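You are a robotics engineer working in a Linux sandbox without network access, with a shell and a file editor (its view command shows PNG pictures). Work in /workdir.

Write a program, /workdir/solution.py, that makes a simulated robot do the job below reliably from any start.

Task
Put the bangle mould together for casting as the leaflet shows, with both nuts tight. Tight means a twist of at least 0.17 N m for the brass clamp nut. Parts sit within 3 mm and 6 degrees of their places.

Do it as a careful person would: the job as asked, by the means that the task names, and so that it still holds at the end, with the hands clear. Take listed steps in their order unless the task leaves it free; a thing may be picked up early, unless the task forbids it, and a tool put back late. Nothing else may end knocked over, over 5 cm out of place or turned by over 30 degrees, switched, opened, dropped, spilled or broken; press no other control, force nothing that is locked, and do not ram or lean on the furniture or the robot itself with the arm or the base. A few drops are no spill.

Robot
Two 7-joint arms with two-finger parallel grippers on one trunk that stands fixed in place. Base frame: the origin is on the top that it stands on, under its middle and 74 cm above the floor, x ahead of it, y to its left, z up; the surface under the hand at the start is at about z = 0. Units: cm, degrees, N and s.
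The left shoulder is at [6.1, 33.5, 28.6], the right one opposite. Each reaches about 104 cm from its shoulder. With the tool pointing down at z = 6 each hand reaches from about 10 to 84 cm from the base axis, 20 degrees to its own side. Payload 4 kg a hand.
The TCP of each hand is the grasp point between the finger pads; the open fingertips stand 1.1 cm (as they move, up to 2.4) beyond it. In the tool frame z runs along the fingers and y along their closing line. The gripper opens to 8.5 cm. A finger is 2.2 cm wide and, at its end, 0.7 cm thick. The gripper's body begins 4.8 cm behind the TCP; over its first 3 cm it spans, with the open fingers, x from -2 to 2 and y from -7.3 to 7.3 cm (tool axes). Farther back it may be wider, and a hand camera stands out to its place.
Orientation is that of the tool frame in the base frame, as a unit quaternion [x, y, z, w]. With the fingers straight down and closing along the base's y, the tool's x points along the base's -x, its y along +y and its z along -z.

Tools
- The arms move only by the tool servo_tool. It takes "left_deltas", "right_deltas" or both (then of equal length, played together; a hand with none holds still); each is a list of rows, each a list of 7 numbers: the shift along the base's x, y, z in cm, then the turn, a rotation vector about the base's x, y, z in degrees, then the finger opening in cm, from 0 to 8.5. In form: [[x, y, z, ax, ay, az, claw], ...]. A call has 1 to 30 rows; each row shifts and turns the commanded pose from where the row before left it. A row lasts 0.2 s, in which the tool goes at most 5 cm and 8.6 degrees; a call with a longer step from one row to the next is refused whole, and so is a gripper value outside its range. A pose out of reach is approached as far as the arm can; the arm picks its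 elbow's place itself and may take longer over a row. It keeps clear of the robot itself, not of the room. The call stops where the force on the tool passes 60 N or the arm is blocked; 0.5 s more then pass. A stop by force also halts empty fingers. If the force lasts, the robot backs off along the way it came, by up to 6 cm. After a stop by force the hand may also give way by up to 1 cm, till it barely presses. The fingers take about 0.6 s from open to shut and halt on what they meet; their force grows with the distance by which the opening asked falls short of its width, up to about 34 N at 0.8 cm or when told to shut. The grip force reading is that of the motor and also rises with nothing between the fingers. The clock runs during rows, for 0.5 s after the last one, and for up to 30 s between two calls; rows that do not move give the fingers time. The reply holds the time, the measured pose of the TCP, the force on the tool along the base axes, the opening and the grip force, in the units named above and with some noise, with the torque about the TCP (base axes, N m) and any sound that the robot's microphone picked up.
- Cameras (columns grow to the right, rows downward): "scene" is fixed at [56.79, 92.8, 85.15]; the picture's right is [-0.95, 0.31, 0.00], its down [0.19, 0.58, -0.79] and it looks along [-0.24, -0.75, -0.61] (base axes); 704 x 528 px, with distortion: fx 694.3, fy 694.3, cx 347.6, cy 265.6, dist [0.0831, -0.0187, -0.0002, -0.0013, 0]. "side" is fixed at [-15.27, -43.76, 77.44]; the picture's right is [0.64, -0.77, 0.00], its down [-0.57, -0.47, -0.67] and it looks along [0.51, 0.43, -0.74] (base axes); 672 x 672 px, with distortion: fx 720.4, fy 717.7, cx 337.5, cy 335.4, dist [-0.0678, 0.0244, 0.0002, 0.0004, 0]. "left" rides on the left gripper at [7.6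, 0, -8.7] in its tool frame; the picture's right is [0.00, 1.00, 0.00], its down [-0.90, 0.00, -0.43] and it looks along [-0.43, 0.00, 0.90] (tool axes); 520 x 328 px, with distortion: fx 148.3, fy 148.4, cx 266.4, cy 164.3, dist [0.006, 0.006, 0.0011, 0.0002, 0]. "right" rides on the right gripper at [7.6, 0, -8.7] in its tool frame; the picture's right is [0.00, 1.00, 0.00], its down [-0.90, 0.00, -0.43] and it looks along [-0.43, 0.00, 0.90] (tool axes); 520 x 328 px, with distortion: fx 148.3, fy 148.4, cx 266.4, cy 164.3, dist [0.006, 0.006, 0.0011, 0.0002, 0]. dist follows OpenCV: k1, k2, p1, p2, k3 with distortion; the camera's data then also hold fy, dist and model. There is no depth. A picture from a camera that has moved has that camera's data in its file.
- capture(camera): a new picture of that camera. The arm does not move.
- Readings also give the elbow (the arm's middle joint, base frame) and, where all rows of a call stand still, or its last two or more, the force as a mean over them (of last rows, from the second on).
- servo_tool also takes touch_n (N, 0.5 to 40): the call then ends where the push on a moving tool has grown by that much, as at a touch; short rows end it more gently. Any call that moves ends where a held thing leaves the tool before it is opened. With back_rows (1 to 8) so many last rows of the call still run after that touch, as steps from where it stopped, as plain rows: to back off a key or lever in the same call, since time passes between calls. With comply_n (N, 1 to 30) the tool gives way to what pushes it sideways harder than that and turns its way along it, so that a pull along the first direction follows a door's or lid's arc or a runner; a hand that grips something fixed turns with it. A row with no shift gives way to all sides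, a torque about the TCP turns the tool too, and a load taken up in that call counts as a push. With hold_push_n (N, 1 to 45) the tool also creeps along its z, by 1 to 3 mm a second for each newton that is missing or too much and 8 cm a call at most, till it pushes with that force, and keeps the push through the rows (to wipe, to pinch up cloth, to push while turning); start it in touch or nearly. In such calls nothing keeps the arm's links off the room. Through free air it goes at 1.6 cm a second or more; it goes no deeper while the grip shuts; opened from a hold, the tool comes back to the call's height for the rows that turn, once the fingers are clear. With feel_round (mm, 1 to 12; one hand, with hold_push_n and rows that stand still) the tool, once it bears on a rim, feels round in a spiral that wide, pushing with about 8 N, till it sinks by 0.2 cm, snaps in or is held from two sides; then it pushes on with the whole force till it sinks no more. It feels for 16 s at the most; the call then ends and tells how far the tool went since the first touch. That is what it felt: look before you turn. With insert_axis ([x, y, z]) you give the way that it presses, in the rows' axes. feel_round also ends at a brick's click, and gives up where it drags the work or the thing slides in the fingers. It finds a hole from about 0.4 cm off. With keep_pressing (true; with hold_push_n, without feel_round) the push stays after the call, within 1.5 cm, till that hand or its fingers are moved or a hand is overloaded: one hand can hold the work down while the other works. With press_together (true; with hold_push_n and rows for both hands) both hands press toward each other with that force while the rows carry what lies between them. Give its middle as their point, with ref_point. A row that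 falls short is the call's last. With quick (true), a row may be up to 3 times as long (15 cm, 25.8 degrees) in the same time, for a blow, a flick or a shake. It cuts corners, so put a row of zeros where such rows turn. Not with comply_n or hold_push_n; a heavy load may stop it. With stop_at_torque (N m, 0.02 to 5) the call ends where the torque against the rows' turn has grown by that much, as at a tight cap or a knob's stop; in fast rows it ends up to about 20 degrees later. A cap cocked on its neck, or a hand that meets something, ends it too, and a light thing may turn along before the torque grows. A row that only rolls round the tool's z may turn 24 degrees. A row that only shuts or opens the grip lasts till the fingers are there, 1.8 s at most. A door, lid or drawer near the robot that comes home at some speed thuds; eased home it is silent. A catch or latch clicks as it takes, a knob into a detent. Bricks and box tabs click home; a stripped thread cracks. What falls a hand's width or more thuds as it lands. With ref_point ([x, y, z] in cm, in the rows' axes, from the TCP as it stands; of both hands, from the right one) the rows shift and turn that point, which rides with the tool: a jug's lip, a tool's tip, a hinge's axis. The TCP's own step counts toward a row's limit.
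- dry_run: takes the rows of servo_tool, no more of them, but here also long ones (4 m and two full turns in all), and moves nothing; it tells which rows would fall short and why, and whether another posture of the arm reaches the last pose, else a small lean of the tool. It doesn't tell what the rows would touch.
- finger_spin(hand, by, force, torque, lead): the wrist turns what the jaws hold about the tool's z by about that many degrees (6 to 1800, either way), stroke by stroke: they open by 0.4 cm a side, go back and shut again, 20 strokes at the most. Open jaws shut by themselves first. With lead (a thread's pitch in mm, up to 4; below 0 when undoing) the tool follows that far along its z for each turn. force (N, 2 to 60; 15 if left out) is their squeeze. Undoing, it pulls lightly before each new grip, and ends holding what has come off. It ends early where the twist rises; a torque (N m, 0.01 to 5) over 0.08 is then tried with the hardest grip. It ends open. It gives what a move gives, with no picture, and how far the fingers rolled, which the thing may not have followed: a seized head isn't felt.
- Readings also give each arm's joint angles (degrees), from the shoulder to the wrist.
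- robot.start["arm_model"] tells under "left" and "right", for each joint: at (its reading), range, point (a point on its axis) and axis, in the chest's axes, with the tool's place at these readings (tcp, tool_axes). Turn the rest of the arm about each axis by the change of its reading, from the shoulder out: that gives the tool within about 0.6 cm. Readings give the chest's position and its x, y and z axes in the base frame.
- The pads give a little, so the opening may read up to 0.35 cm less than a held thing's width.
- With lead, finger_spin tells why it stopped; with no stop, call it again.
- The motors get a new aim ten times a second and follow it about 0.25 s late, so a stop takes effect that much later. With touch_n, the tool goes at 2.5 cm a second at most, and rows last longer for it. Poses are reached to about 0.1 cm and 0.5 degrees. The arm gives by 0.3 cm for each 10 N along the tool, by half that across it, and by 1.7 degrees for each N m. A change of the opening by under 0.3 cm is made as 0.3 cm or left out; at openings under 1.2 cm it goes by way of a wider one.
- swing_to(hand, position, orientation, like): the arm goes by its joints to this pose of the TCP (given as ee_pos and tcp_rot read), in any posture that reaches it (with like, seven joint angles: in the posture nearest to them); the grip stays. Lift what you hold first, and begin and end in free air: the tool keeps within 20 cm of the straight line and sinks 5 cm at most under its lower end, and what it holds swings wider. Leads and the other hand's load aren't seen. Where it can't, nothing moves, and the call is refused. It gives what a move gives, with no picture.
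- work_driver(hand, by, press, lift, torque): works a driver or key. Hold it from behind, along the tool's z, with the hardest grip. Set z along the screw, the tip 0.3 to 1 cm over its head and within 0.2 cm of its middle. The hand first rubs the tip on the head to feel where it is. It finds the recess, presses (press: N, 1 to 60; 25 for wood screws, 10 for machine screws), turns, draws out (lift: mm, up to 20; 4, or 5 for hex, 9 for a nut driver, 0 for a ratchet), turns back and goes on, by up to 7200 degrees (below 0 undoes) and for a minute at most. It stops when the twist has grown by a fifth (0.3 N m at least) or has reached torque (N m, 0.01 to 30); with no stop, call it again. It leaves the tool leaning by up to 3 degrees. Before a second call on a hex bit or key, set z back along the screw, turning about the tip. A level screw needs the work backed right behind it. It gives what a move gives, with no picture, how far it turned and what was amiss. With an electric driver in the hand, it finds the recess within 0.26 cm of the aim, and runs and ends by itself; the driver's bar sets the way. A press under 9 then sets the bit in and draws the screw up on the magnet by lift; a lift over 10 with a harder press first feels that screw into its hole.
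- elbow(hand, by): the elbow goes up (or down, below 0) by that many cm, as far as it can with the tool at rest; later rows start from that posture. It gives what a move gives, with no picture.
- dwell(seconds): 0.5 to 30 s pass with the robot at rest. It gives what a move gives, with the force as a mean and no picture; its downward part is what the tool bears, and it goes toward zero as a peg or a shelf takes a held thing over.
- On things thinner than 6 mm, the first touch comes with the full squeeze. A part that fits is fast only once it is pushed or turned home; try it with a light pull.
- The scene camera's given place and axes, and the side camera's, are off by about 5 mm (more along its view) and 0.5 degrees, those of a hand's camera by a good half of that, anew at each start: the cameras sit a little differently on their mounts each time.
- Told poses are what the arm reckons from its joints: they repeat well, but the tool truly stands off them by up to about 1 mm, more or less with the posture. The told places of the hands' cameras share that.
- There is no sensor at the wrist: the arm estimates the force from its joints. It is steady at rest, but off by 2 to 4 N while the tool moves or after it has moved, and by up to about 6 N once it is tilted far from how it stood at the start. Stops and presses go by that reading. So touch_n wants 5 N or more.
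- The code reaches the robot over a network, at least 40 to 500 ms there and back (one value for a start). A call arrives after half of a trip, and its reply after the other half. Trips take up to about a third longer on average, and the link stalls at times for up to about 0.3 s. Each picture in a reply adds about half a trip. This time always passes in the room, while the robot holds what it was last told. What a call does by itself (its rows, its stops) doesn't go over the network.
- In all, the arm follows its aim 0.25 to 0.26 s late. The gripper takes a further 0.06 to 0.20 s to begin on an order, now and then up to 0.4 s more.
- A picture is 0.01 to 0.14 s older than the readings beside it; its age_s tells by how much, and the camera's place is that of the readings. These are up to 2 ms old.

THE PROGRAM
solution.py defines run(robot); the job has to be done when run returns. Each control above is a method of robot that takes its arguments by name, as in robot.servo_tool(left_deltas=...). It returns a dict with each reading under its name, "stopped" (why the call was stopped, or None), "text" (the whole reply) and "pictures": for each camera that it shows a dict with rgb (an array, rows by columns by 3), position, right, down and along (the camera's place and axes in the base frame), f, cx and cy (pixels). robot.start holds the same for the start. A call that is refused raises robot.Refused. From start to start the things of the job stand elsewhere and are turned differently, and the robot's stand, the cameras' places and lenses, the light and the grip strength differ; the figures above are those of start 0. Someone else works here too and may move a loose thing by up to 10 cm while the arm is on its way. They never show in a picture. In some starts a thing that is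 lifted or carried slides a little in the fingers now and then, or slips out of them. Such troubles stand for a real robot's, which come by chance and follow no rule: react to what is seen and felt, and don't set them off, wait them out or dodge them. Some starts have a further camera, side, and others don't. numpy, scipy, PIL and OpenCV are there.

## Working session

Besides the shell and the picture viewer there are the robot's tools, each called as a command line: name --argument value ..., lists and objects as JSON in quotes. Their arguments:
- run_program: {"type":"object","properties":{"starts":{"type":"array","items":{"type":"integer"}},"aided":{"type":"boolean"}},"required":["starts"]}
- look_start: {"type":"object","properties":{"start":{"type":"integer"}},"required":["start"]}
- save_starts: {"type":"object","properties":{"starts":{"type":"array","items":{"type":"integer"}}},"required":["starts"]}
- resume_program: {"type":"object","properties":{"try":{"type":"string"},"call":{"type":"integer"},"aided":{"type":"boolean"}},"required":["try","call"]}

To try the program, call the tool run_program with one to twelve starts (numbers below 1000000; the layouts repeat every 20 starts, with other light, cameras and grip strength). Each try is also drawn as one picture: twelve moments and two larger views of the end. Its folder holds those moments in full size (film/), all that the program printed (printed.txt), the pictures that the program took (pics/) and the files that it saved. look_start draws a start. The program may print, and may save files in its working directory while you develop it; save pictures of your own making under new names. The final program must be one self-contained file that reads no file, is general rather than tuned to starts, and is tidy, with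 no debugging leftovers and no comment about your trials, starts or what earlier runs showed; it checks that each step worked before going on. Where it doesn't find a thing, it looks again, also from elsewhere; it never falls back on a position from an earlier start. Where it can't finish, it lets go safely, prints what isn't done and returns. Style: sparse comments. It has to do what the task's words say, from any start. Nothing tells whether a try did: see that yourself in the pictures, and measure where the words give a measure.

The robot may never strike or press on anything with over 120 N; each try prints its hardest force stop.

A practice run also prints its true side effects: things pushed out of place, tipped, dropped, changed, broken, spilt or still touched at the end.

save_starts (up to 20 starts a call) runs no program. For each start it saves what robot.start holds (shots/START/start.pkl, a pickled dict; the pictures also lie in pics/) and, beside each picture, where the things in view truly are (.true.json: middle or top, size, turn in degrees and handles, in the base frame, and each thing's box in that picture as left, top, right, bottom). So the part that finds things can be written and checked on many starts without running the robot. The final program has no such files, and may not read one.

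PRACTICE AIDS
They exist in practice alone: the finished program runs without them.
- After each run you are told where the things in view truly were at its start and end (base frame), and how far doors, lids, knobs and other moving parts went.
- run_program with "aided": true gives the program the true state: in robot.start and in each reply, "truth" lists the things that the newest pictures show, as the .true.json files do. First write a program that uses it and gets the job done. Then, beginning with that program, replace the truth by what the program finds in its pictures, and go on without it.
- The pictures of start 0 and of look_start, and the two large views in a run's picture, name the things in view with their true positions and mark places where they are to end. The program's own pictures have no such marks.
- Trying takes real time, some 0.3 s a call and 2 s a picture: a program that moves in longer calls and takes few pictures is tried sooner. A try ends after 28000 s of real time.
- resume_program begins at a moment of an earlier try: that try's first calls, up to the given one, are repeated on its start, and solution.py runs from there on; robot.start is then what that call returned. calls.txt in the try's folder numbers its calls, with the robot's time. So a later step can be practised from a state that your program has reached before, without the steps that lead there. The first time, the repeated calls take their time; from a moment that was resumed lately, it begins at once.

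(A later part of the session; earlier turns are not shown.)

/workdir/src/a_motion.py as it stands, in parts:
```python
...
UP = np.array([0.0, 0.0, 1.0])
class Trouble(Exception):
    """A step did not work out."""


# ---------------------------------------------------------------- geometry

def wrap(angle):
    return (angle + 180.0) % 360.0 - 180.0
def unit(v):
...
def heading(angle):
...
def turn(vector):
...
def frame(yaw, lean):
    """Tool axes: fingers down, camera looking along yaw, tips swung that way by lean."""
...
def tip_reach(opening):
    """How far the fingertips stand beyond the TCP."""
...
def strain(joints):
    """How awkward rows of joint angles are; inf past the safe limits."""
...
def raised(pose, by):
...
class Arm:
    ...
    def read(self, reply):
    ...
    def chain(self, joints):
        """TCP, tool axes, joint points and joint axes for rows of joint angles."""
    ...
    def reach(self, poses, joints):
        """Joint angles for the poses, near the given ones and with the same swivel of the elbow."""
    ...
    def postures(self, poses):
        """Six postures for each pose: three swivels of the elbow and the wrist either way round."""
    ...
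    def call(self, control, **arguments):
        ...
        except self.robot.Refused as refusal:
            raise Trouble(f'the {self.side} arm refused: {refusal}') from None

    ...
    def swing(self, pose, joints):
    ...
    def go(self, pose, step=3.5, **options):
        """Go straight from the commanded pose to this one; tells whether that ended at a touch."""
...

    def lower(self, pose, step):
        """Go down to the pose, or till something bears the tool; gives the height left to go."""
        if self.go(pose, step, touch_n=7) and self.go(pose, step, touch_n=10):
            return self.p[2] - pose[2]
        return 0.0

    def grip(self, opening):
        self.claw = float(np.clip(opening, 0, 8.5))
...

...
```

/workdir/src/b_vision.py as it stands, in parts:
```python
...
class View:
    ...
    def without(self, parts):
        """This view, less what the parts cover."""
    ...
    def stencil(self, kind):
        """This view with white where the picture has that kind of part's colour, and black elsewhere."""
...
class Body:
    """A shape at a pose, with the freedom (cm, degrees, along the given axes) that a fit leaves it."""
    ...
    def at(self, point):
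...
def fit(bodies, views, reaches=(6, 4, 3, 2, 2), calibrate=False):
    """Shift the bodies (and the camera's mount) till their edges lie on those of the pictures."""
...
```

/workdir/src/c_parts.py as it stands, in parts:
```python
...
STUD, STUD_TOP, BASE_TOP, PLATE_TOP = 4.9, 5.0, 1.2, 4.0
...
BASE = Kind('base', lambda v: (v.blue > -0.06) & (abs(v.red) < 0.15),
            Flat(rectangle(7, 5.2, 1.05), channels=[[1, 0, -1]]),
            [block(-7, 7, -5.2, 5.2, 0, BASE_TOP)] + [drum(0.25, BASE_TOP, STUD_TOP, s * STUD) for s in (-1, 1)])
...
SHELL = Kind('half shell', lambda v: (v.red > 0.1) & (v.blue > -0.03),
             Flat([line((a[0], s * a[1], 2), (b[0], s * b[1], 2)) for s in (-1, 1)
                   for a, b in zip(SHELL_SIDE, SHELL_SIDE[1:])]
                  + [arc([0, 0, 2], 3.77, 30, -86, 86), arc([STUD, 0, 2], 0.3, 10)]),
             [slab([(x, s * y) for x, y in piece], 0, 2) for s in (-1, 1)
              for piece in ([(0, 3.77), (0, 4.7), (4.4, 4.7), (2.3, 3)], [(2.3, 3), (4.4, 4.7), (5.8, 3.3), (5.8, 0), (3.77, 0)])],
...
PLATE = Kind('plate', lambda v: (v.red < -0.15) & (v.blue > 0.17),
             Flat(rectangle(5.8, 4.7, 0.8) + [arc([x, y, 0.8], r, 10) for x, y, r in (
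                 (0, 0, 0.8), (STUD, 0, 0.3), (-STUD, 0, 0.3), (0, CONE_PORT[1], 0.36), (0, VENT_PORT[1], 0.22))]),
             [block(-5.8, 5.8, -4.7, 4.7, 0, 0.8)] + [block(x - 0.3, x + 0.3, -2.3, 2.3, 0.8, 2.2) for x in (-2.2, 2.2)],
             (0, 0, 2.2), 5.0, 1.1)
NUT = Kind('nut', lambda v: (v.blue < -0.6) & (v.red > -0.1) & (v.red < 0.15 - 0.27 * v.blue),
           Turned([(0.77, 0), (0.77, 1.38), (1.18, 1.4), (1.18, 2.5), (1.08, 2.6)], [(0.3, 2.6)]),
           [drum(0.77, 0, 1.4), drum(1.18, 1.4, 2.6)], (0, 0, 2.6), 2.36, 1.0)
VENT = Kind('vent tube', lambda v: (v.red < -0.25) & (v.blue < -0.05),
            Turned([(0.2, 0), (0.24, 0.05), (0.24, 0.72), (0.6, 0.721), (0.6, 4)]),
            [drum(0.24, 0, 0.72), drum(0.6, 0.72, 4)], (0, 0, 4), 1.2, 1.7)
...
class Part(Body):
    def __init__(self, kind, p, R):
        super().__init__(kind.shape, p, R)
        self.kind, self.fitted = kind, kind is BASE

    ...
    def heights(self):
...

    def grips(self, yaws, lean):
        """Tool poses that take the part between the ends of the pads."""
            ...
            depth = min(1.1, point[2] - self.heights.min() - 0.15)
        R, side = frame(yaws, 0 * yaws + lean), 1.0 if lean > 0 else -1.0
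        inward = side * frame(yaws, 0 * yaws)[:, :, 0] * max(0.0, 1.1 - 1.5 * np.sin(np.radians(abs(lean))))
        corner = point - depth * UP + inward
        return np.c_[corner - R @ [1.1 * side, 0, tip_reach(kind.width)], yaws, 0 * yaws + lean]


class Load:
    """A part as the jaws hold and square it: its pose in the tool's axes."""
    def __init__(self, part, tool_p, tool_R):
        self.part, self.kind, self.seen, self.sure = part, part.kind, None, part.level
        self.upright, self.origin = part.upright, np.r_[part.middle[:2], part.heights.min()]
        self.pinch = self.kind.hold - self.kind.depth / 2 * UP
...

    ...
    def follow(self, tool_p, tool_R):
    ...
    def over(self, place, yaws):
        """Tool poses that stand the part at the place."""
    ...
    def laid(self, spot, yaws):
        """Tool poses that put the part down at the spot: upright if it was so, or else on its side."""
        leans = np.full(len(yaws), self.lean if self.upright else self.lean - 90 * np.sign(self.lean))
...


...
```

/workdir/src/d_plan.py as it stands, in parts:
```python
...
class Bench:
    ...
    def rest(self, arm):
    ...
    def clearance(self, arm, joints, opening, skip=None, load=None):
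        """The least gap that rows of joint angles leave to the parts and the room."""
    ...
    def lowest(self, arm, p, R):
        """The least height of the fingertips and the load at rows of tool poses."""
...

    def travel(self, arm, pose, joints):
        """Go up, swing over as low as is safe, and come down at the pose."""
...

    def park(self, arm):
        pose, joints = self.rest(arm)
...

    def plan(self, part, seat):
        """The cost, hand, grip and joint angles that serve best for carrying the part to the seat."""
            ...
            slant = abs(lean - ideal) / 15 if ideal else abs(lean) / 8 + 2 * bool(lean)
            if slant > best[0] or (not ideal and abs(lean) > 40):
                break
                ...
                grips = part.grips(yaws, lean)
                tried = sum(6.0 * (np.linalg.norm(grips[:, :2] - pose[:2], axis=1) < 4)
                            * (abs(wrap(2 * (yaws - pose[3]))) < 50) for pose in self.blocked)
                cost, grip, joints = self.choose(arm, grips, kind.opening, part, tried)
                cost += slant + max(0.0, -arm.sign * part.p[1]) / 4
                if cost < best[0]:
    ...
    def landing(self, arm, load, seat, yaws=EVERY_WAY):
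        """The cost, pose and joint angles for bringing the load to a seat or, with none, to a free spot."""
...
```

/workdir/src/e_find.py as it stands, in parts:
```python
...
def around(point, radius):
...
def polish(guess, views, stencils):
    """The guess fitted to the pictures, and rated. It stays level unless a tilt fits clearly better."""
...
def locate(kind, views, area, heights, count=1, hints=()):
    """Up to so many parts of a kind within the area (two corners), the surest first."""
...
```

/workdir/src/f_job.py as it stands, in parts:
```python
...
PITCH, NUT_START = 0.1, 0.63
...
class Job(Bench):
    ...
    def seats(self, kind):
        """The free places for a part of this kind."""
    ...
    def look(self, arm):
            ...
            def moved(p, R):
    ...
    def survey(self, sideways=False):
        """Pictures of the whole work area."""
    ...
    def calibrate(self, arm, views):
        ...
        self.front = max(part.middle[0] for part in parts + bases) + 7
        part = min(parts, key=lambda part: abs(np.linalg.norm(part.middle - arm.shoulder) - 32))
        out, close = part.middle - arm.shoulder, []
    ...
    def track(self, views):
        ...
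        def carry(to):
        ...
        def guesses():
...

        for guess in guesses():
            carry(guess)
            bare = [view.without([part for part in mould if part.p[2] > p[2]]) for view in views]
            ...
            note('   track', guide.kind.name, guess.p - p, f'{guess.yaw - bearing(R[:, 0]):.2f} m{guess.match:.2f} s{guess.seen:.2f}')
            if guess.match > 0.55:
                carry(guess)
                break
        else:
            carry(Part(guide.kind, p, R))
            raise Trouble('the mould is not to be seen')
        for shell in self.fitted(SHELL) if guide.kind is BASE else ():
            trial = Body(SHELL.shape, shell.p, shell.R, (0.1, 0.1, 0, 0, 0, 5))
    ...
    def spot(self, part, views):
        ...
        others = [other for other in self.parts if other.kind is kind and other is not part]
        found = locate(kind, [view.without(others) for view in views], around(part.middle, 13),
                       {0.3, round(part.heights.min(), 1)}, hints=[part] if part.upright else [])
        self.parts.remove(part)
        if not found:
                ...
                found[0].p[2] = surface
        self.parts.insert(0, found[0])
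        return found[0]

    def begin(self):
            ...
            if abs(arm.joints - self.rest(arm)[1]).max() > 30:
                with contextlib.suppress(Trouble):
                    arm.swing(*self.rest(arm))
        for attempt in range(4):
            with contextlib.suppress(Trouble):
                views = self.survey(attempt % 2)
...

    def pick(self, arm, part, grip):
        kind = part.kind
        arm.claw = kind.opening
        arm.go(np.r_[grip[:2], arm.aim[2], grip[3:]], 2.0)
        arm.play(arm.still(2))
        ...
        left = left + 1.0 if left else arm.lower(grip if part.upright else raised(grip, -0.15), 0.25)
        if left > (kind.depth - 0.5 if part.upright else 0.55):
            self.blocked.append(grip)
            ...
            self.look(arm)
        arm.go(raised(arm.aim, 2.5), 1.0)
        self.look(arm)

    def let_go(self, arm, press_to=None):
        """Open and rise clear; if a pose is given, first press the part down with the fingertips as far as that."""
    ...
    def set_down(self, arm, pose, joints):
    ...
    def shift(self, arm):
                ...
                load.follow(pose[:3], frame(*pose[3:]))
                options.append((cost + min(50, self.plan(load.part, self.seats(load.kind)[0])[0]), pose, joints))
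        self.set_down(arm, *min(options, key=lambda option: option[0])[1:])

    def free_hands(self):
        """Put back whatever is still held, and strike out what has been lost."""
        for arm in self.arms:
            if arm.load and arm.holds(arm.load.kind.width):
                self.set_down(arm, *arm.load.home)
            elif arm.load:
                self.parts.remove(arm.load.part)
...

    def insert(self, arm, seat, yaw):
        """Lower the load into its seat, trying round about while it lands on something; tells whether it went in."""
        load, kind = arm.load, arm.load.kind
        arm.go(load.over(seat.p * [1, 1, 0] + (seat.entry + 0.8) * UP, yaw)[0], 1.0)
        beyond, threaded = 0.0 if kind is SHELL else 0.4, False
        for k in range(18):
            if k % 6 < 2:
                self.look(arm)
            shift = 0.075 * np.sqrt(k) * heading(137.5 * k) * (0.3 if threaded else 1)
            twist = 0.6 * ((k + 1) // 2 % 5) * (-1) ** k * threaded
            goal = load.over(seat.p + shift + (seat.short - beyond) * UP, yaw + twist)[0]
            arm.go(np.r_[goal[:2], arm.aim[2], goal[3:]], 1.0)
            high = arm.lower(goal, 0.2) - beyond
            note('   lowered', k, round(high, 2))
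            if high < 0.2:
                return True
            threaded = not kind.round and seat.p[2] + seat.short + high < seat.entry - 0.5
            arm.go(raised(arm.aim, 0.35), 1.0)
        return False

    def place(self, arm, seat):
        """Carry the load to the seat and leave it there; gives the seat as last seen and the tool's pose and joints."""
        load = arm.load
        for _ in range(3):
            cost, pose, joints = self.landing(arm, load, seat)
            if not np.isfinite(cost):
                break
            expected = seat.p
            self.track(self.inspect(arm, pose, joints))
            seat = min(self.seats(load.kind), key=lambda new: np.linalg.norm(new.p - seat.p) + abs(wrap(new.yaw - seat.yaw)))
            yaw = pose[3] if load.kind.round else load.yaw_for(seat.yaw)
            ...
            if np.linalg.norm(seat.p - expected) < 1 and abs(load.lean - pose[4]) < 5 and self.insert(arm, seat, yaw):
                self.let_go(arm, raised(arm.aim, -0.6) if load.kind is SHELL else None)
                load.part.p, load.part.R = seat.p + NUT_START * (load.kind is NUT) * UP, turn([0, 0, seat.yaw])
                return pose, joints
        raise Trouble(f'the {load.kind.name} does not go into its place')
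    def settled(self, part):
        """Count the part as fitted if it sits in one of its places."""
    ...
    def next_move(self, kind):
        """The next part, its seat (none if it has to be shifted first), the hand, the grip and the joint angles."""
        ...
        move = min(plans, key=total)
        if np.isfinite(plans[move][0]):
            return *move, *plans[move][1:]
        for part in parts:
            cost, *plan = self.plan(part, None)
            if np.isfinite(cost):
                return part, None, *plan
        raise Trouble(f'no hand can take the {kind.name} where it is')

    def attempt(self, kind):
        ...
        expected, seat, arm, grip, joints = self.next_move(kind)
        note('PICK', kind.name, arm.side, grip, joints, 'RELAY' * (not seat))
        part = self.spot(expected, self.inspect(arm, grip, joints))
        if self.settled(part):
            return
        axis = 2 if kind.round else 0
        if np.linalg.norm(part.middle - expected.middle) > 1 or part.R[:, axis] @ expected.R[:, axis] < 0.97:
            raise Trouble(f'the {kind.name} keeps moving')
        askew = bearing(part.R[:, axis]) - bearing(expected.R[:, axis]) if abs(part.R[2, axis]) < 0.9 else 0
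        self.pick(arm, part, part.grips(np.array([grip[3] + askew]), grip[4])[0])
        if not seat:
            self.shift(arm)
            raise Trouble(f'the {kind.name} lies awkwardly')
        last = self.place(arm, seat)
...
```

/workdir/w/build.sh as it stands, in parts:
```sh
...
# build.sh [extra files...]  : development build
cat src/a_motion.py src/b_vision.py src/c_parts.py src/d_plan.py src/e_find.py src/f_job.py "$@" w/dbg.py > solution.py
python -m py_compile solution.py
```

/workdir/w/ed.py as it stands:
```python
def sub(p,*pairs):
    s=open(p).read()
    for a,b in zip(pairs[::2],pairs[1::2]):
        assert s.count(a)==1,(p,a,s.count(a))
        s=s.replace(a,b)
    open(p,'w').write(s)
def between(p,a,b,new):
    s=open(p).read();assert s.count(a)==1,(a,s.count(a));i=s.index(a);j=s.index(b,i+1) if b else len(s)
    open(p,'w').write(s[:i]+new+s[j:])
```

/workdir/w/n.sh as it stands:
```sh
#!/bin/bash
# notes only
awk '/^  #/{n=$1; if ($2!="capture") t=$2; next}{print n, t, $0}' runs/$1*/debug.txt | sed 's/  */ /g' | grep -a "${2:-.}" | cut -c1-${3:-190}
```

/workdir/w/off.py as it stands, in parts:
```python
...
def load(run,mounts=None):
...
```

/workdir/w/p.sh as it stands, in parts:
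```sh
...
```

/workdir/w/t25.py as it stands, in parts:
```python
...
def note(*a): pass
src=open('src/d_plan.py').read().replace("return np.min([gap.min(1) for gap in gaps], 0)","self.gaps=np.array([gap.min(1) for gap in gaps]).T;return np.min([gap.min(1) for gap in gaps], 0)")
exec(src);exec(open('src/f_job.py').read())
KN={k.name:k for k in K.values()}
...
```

View /workdir/runs/018_start51/film.png

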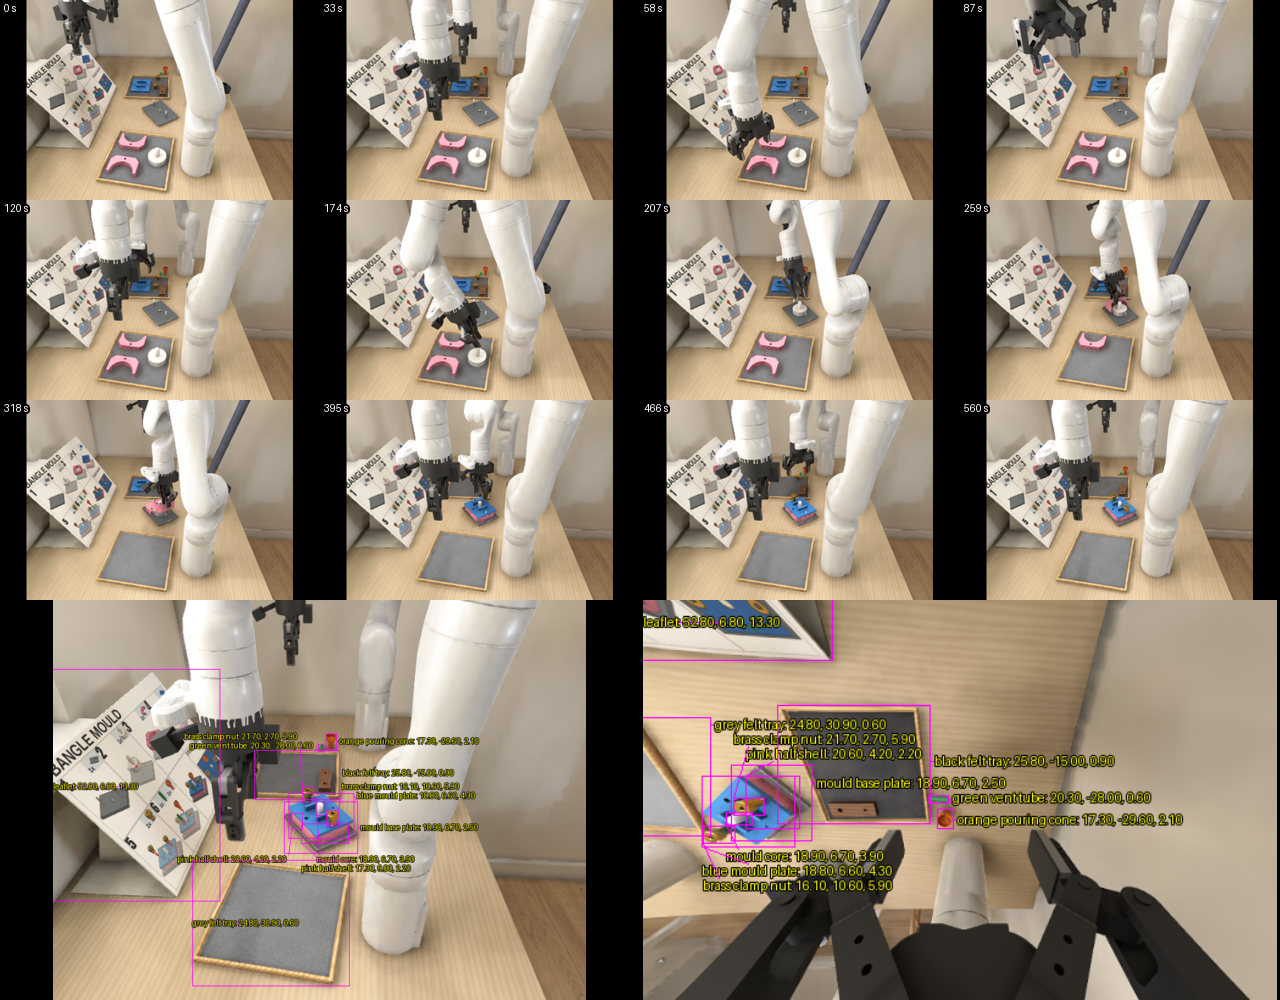

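```bash
cd /workdir; w/n.sh 018_start42 "in hand\|locate half" 150 | awk '{n=substr($1,2)+0} n>=162 && n<=192'; w/p.sh 018_start42 "#169" 110 | sed 's/head pan.*\]//' | head -7; cat > w/t26.py <<'E'
exec(open('w/off.py').read())
def note(*a): pass
arms,V,log=load('018_start45')
views=[V[k] for k in (222,224,226)]
other=Part(SHELL,[24.8,7.3,1.2],turn([0,0,-120]));views=[v.without([other]) for v in views];st=[v.stencil(SHELL) for v in views]
for h in (0,.6,.9,1.2,1.5,1.8,2.1):
    g=polish(Part(SHELL,[24.9,7.3,1.2+h],turn([0,0,60])),views,st);print(h,g.p,round(np.degrees(np.arccos(g.R[2,2])),1),round(g.rating,2),round(g.match,2))
arms,V,log=load('018_start42');ims=[]
for k in (175,179,183,190):
    v=V[k];res=[]
    R0=np.c_[[0,-1,0],[-1,0,0],[0,0,-1]]*1.
    for R0 in (np.c_[[0,-1,0],[-1,0,0],[0,0,-1]]*1.,np.c_[[0,1,0],[1,0,0],[0,0,-1]]*1.):
      for dz in (-.5,0,.5):
        for dx in (-.8,0,.8):
            p=np.array([dx,0,2.43-1.15+dz])-R0@SHELL.hold
            b=Body(SHELL.shape,v.tool_p+v.tool_R@p,v.tool_R@R0,(.5,.3,.5,5,5,5),v.tool_R);b.pivot=SHELL.hold;fit([b],[v],(8,6,4,3,2,2))
            res.append((b.match,(b.at(SHELL.hold)-v.tool_p)@v.tool_R,Rot.from_matrix(v.tool_R.T@b.R@R0.T).as_rotvec(degrees=True),b))
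    r=max(res,key=lambda r:r[0]);print(k,r[:3],v.opening);ims.append(draw(v,[r[3]],3,390))
tile(ims,4)
E
python w/t26.py
```

```text
#162 330.4 locate half shell [29.25 11.73 3.48] t8 y71.6 r0.81 m0.84 c0.94; [29.25 11.73 3.48] t8 y71.6 r0.80 m0.83 c0.94;
#168 339.6 locate half shell [29.23 11.74 3.44] t8 y71.5 r0.90 m0.87 c0.94; [29.23 11.74 3.43] t8 y71.6 r0.84 m0.87 c0.94;
#175 350.9 in hand [-0.03 0. -0.12] -0.0 0.49 [0.49 0.49 0.28 0.37 0.55 0.53]
#179 355.5 in hand [-0.04 0. -0.18] 0.0 0.48 CHANGED [0.48 0.49 0.42 0.38 0.52 0.53]
#181 357.8 in hand [-0.05 0. -0.15] 0.0 0.50 CHANGED [0.5 0.47 0.33 0.38 0.53 0.34]
#183 359.9 in hand [-0.08 0. -0.05] 0.0 0.47 [0.47 0.5 0.32 0.41 0.45 0.54]
#185 361.9 in hand [ 0.11 0. -0.36] 1.4 0.53 CHANGED [0.48 0.53 0.34 0.37 0.54 0.52]
#190 368.2 in hand [-0.04 0. 0.03] 0.0 0.57 [0.57 0.56 0.26 0.29 0.59 0.48]
  #169 342.1 l  [29.69, 13.14, 10.7] F [0.5, 0.3, -0.8] w 3.36 0.0
  #170 343.1 l  [29.69, 13.14, 10.7] F [0.5, 0.3, -0.9] w 3.36 0.1
  #171 345.9 l {'touch_n': 7} [29.66, 13.18, 6.66] F [-0.2, -0.8, 1.5] w 3.36 0.0
  #172 347.8 l {'touch_n': 7} [29.67, 13.17, 5.67] F [0.3, -0.3, 1.2] w 3.36 0.1
  #173 349.4 l  [29.68, 13.18, 5.71] F [0.4, 0.3, 2.1] w 2.29 39.5
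  #174 350.9 l  [29.69, 13.19, 8.15] F [1.4, 0.2, -1.2] w 2.29 38.4
   in hand [-0.03  0.   -0.12] -0.0 0.49  [0.49 0.49 0.28 0.37 0.55 0.53]
0 [24.893  7.239  0.895] 0.0 0.26 0.28
0.6 [24.901  7.191  3.18 ] 5.0 0.78 0.81
0.9 [24.901  7.191  3.18 ] 5.0 0.78 0.81
1.2 [24.901  7.191  3.18 ] 5.0 0.78 0.81
1.5 [24.901  7.191  3.18 ] 5.0 0.78 0.81
1.8 [24.901  7.191  3.18 ] 5.0 0.78 0.81
2.1 [24.901  7.191  3.18 ] 5.0 0.78 0.81
175 (np.float64(0.6647165653437827), array([-0.192, -0.163,  0.967]), array([-1.118, -3.226,  4.5  ])) 2.29
179 (np.float64(0.8781901952749228), array([0.043, 0.01 , 1.399]), array([-3.564,  9.835,  2.678])) 2.29
183 (np.float64(0.8418796433298738), array([ 0.018, -0.001,  1.457]), array([-3.906,  9.58 ,  2.709])) 2.29
190 (np.float64(0.8074645506486444), array([-0.   ,  0.018,  1.457]), array([-2.707,  9.651,  3.048])) 2.29
```

```bash
cd /workdir; python - <<'E'
exec(open('w/ed.py').read())
between('src/a_motion.py','    def lower(self','    def grip(self','''    def lower(self, pose, step):
        """Go down to the pose, or till something bears the tool; gives the height left to go."""
        return max(0.01, self.p[2] - pose[2]) if self.go(pose, step, touch_n=7) else 0.0

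''')
p='src/c_parts.py'
sub(p,"self.kind, self.fitted = kind, kind is BASE","self.kind, self.fitted, self.shifted = kind, kind is BASE, False")
between(p,'    def grips(self','        R, side = frame','''    def handle(self):
        """The point at which the part is taken, and how far below it the fingertips go."""
        if self.upright or not self.kind.round:
            return self.at(self.kind.hold), self.kind.depth
        point = self.at(self.kind.hold - min(self.kind.depth / 1.7, 1.0) * UP)
        return point, min(1.1, point[2] - self.heights.min() - 0.15)

    def grips(self, yaws, lean):
        """Tool poses that take the part between the ends of the pads."""
        point, depth = self.handle()
''')
sub(p,"tip_reach(kind.width)], yaws","tip_reach(self.kind.width)], yaws",
"self.upright, self.origin = part.upright, np.r_","self.upright, self.origin = part.upright or self.kind.big, np.r_",
"upright if it was so, or else on its side","upright if it is big or was so, or else on its side")
p='src/d_plan.py'
between(p,'    def travel(self','    def park(self','''    def leg(self, arm, start, end):
        """The clearance and the raised ends (poses, joint angles) of the best swing between two stances."""
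        held, load = (arm.load.part, arm.load.points) if arm.load else (None, None)
        best = (-np.inf,)
        for height in (9, 10, 11, 12, 14, 16, 19, 22, 26, 30, 35):
            ends = np.array([raised(pose, max(0, height - pose[2])) for pose, _ in (start, end)])
            angles = arm.reach(ends, np.array([start[1], end[1]]))
            if abs(angles).max() < 175:
                path = np.linspace(*angles, 25)
                p, R = arm.chain(path)[:2]
                way = unit(p[-1] - p[0])
                stray = np.linalg.norm(p - p[0] - np.outer((p - p[0]) @ way, way), axis=1).max()
                gap = min(1.5, self.clearance(arm, path, arm.opening, held, load).min(), self.lowest(arm, p, R) - 5,
                          19 - stray, p[:, 2].min() - ends[:, 2].min() + 5)
                best = max(best, (gap - height / 50, ends, angles[1]), key=lambda option: option[0])
                if gap == 1.5:
                    break
        return best

    def routes(self, arm, end):
        """Series of swings to a stance, the clearest first: direct, or by way of a stance in the open."""
        start = arm.aim, arm.joints
        routes = [[self.leg(arm, start, end)]]
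        if routes[0][0][0] > 0:
            yield routes.pop()
        for pose in np.array([[28, y * arm.sign, 22, yaw, 0] for y in (5, 22) for yaw in (0, 90, 180, 270)], float):
            for joints in arm.postures(pose[None])[:2]:
                if np.isfinite(strain(joints[None])):
                    routes.append([self.leg(arm, start, (pose, joints)), self.leg(arm, (pose, joints), end)])
        rated = [(min(leg[0] for leg in route) - 0.3 * len(route), route) for route in routes]
        yield from (route for gap, route in sorted(rated, key=lambda option: -option[0])[:4] if gap > -4)

    def travel(self, arm, pose, joints):
        """Go up, swing over as low as is safe, and come down at the pose."""
        if not np.array_equal(pose, self.rest(arm)[0]):
            self.park(self.other(arm))
        for route in self.routes(arm, (pose, joints)):
            note('   route', *[f'{leg[0]:.1f} z{leg[1][1, 2]:.0f}' for leg in route])
            for count, (_, ends, angles) in enumerate(route):
                if abs(ends[0, 2] - arm.p[2]) > 0.2:
                    arm.go(ends[0])
                try:
                    arm.swing(ends[1], angles)
                except Refusal:
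                    if count:
                        raise
                    break
            else:
                if ends[1, 2] > pose[2] + 0.2:
                    arm.go(pose)
                return
        raise Trouble(f'the {arm.side} arm has no clear way')

''')
sub(p,"""                tried = sum(6.0 * (np.linalg.norm(grips[:, :2] - pose[:2], axis=1) < 4)
                            * (abs(wrap(2 * (yaws - pose[3]))) < 50) for pose in self.blocked)
""","""                tried = sum(6.0 * (np.linalg.norm(grips[:, :2] - pose[:2], axis=1) < 4)
                            * (abs((frame(*grips[:, 3:].T) * frame(*pose[3:])).sum(1))[:, 1:] > [0.9, 0.97]).all(1)
                            for pose in self.blocked)
""",
"if slant > best[0] or (not ideal and abs(lean) > 40):","if slant > best[0] or (abs(lean) > 40 and part.upright):")
sub('src/a_motion.py','''    """A step did not work out."""
''','''    """A step did not work out."""


class Refusal(Trouble):
    """The robot would not do what it was asked, and nothing moved."""
''',"raise Trouble(f'the {self.side} arm refused","raise Refusal(f'the {self.side} arm refused")
p='src/f_job.py'
sub(p,"key=lambda part: abs(np.linalg.norm(part.middle - arm.shoulder) - 32))","key=lambda part: np.linalg.norm(part.middle - [30, 18 * arm.sign, 0]))",
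"""        for guess in guesses():
            carry(guess)""","""        matches = []
        for guess in guesses():
            carry(guess)""",
"""            if guess.match > 0.55:
                carry(guess)
                break
        else:
            carry(Part(guide.kind, p, R))
            raise Trouble('the mould is not to be seen')
""","""            matches.append(guess.match)
            if guess.match > 0.55:
                carry(guess)
                break
        else:
            carry(Part(guide.kind, p, R))
            if matches[0] < max(0.35, max(matches) - 0.05):
                raise Trouble('the mould is not to be seen')
""",
"""        found = locate(kind, [view.without(others) for view in views], around(part.middle, 13),
                       {0.3, round(part.heights.min(), 1)}, hints=[part] if part.upright else [])
""","""        hints = [Part(kind, part.p + high * UP, part.R) for high in (0, 1.2)] if part.upright else []
        found = locate(kind, [view.without(others) for view in views], around(part.middle, 13),
                       {0.3, round(part.heights.min(), 1)}, hints=hints)
""",
"        self.parts.insert(0, found[0])\n","        found[0].shifted = part.shifted\n        self.parts.insert(0, found[0])\n",
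"""            with contextlib.suppress(Trouble):
                views = self.survey(attempt % 2)
""","""            with contextlib.suppress(Trouble):
                note('SURVEY', attempt)
                views = self.survey(attempt % 2)
""",
"""    def pick(self, arm, part, grip):
        kind = part.kind
""","""    def pick(self, arm, part, grip):
        \"\"\"Take the part and lift it; tells whether the fingers got well down round it.\"\"\"
        kind = part.kind
""",
"if left > (kind.depth - 0.5 if part.upright else 0.55):","if left > part.handle()[1] + (-0.5 if part.upright else 0.05):",
"""        arm.go(raised(arm.aim, 2.5), 1.0)
        self.look(arm)
""","""        arm.go(raised(arm.aim, 2.5), 1.0)
        self.look(arm)
        return part.upright or part.shifted or left < 0.5
""",
"""        self.set_down(arm, *min(options, key=lambda option: option[0])[1:])
""","""        load.part.shifted = True
        self.set_down(arm, *min(options, key=lambda option: option[0])[1:])
""",
"""                self.set_down(arm, *arm.load.home)
""","""                self.shift(arm)
""","Put back whatever is still held","Put down whatever is still held",
"self.plan(load.part, self.seats(load.kind)[0])[0]), pose, joints))","self.plan(load.part, self.seats(load.kind)[-1])[0]), pose, joints))")
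between(p,"    def insert(self","    def place(self",'''    def insert(self, arm, seat, yaw):
        """Lower the load into its seat, trying round about wherever it lands short; tells whether it went in."""
        load, kind = arm.load, arm.load.kind
        arm.go(load.over(seat.p * [1, 1, 0] + (seat.entry + 0.8) * UP, yaw)[0], 1.0)
        beyond, ledge = 0.0 if kind is SHELL else 0.7, seat.entry
        centre, shift, twist, tries = np.zeros(3), np.zeros(3), 0.0, 0
        for count in range(24):
            if count % 6 < 2:
                self.look(arm)
            goal = load.over(seat.p + shift + (seat.short - beyond) * UP, yaw + twist)[0]
            arm.go(np.r_[goal[:2], arm.aim[2], goal[3:]], 1.0)
            high = arm.lower(goal, 0.2) - beyond
            note('   lowered', count, round(high, 2), shift, twist)
            if high < 0.2:
                return high > -0.5
            foot, tries = seat.p[2] + seat.short + high, tries + 1
            if foot < ledge - 0.22:
                centre, ledge, tries = shift, foot, 1
            if kind is SHELL and foot < BASE_TOP + 2.15:
                # A horn rests on the other shell: draw back against the stud and try it turned a little.
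                shift, twist = centre + 0.08 * heading(seat.yaw), 0.8 * (tries // 2 % 5) * (-1) ** tries
                arm.go(raised(arm.aim, 0.17), 1.0)
                continue
            threaded = ledge < seat.entry - 0.5
            shift = centre + (0.08 if threaded else 0.075 * np.sqrt(tries)) * heading(137.5 * tries)
            twist = 0.5 * (tries // 2 % 4) * (-1) ** tries * (threaded and kind is PLATE)
            arm.go(raised(arm.aim, 0.3), 1.0)
        return False

''')
sub(p,"""                self.let_go(arm, raised(arm.aim, -0.6) if load.kind is SHELL else None)
                load.part.p, load.part.R = seat.p + NUT_START * (load.kind is NUT) * UP, turn([0, 0, seat.yaw])
""","""                askew = wrap(2 * seat.turned) / 2
                if abs(askew) > 1:
                    arm.go(arm.aim - [0, 0, 0, askew, 0])
                self.let_go(arm, raised(arm.aim, -0.6) if load.kind is SHELL else None)
                load.part.p, load.part.R = seat.p + NUT_START * (load.kind is NUT) * UP, turn([0, 0, seat.yaw])
""",
"""        if np.isfinite(plans[move][0]):
            return *move, *plans[move][1:]
        for part in parts:
            cost, *plan = self.plan(part, None)
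            if np.isfinite(cost):
                return part, None, *plan
""","""        direct, part = np.isfinite(plans[move][0]), move[0]
        if direct and (kind.round or part.shifted or part.R[2, 2] > 0.998):
            return *move, *plans[move][1:]
        beside = [other for other in self.parts if not other.fitted and other not in parts
                  and np.linalg.norm(other.middle - part.middle) < 7]
        for other in [part] if direct else parts + beside:
            cost, *plan = self.plan(other, None)
            if np.isfinite(cost):
                return other, None, *plan
        if direct:
            return *move, *plans[move][1:]
""",
"""        note('PICK', kind.name, arm.side""","""        note('PICK', expected.kind.name, arm.side""",
"""        if self.settled(part):
            return
        axis = 2 if kind.round else 0
""","""        if part.kind is kind and self.settled(part):
            return
        axis = 2 if part.kind.round else 0
""",
"""        self.pick(arm, part, part.grips(np.array([grip[3] + askew]), grip[4])[0])
        if not seat:
""","""        if not self.pick(arm, part, part.grips(np.array([grip[3] + askew]), grip[4])[0]) or not seat:
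""")
E
cat > w/t27.py <<'E'
__name__='x';exec(open('w/t25.py').read())
for run in ('018_start51','018_start43'):
    job=state(run);t=time.time()
    for a in job.arms: a.aim,a.joints=job.rest(a);a.p=a.aim[:3]
    for it in range(4):
        part,seat,arm,grip,joints=job.next_move(VENT);print(run,part.kind.name,bool(seat),arm.side,grip,round(time.time()-t))
        arm.aim,arm.joints,arm.opening=raised(grip,2.5),arm.reach(raised(grip,2.5),joints)[0],part.kind.width
        L=arm.load=Load(part,grip[:3],frame(*grip[3:]));L.home=grip,joints
        def route(pose,j): r=next(job.routes(arm,(pose,j)));print('   to',pose,[(round(l[0],1),l[1][1]) for l in r],round(time.time()-t))
        if seat: c,pose,j=job.landing(arm,L,seat);route(raised(pose,5),j);break
        job.set_down=lambda arm,pose,j:(route(raised(pose,2.5),j),L.follow(pose[:3],frame(*pose[3:])));job.shift(arm);arm.load=None
E
python w/t27.py | sed 's/np.float64//g'
```

```text
018_start51 pouring cone False right [ 17.953 -29.421   5.512 195.     30.   ] 3
   to [ 29.941 -14.44    8.41  255.     30.   ] [(1.2, array([ 29.941, -14.44 ,  14.   , 255.   ,  30.   ]))] 8
018_start51 vent tube False right [ 20.403 -28.316   2.812 -98.036  30.   ] 10
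   to [ 28.139  25.872   5.596 105.     37.5  ] [(1.3, array([28., -5., 22., 90.,  0.])), (1.3, array([ 28.139,  25.872,  10.   , 105.   ,  37.5  ]))] 15
018_start51 vent tube False left [ 27.954  26.561   3.263 105.     10.   ] 17
   to [ 27.34   25.947   5.763 165.     10.   ] [(1.3, array([ 27.34 ,  25.947,  10.   , 165.   ,  10.   ]))] 21
018_start51 vent tube False left [ 27.34   25.947   3.263 165.     10.   ] 23
   to [ 27.34   25.947   5.763 165.     10.   ] [(1.3, array([ 27.34 ,  25.947,  10.   , 165.   ,  10.   ]))] 28
018_start43 vent tube True right [ 34.212 -21.975   3.246   0.169 -35.   ] 1
   to [34.13  -6.702 12.019 90.    55.   ] [(1.3, array([34.13 , -6.702, 12.019, 90.   , 55.   ]))] 1
```

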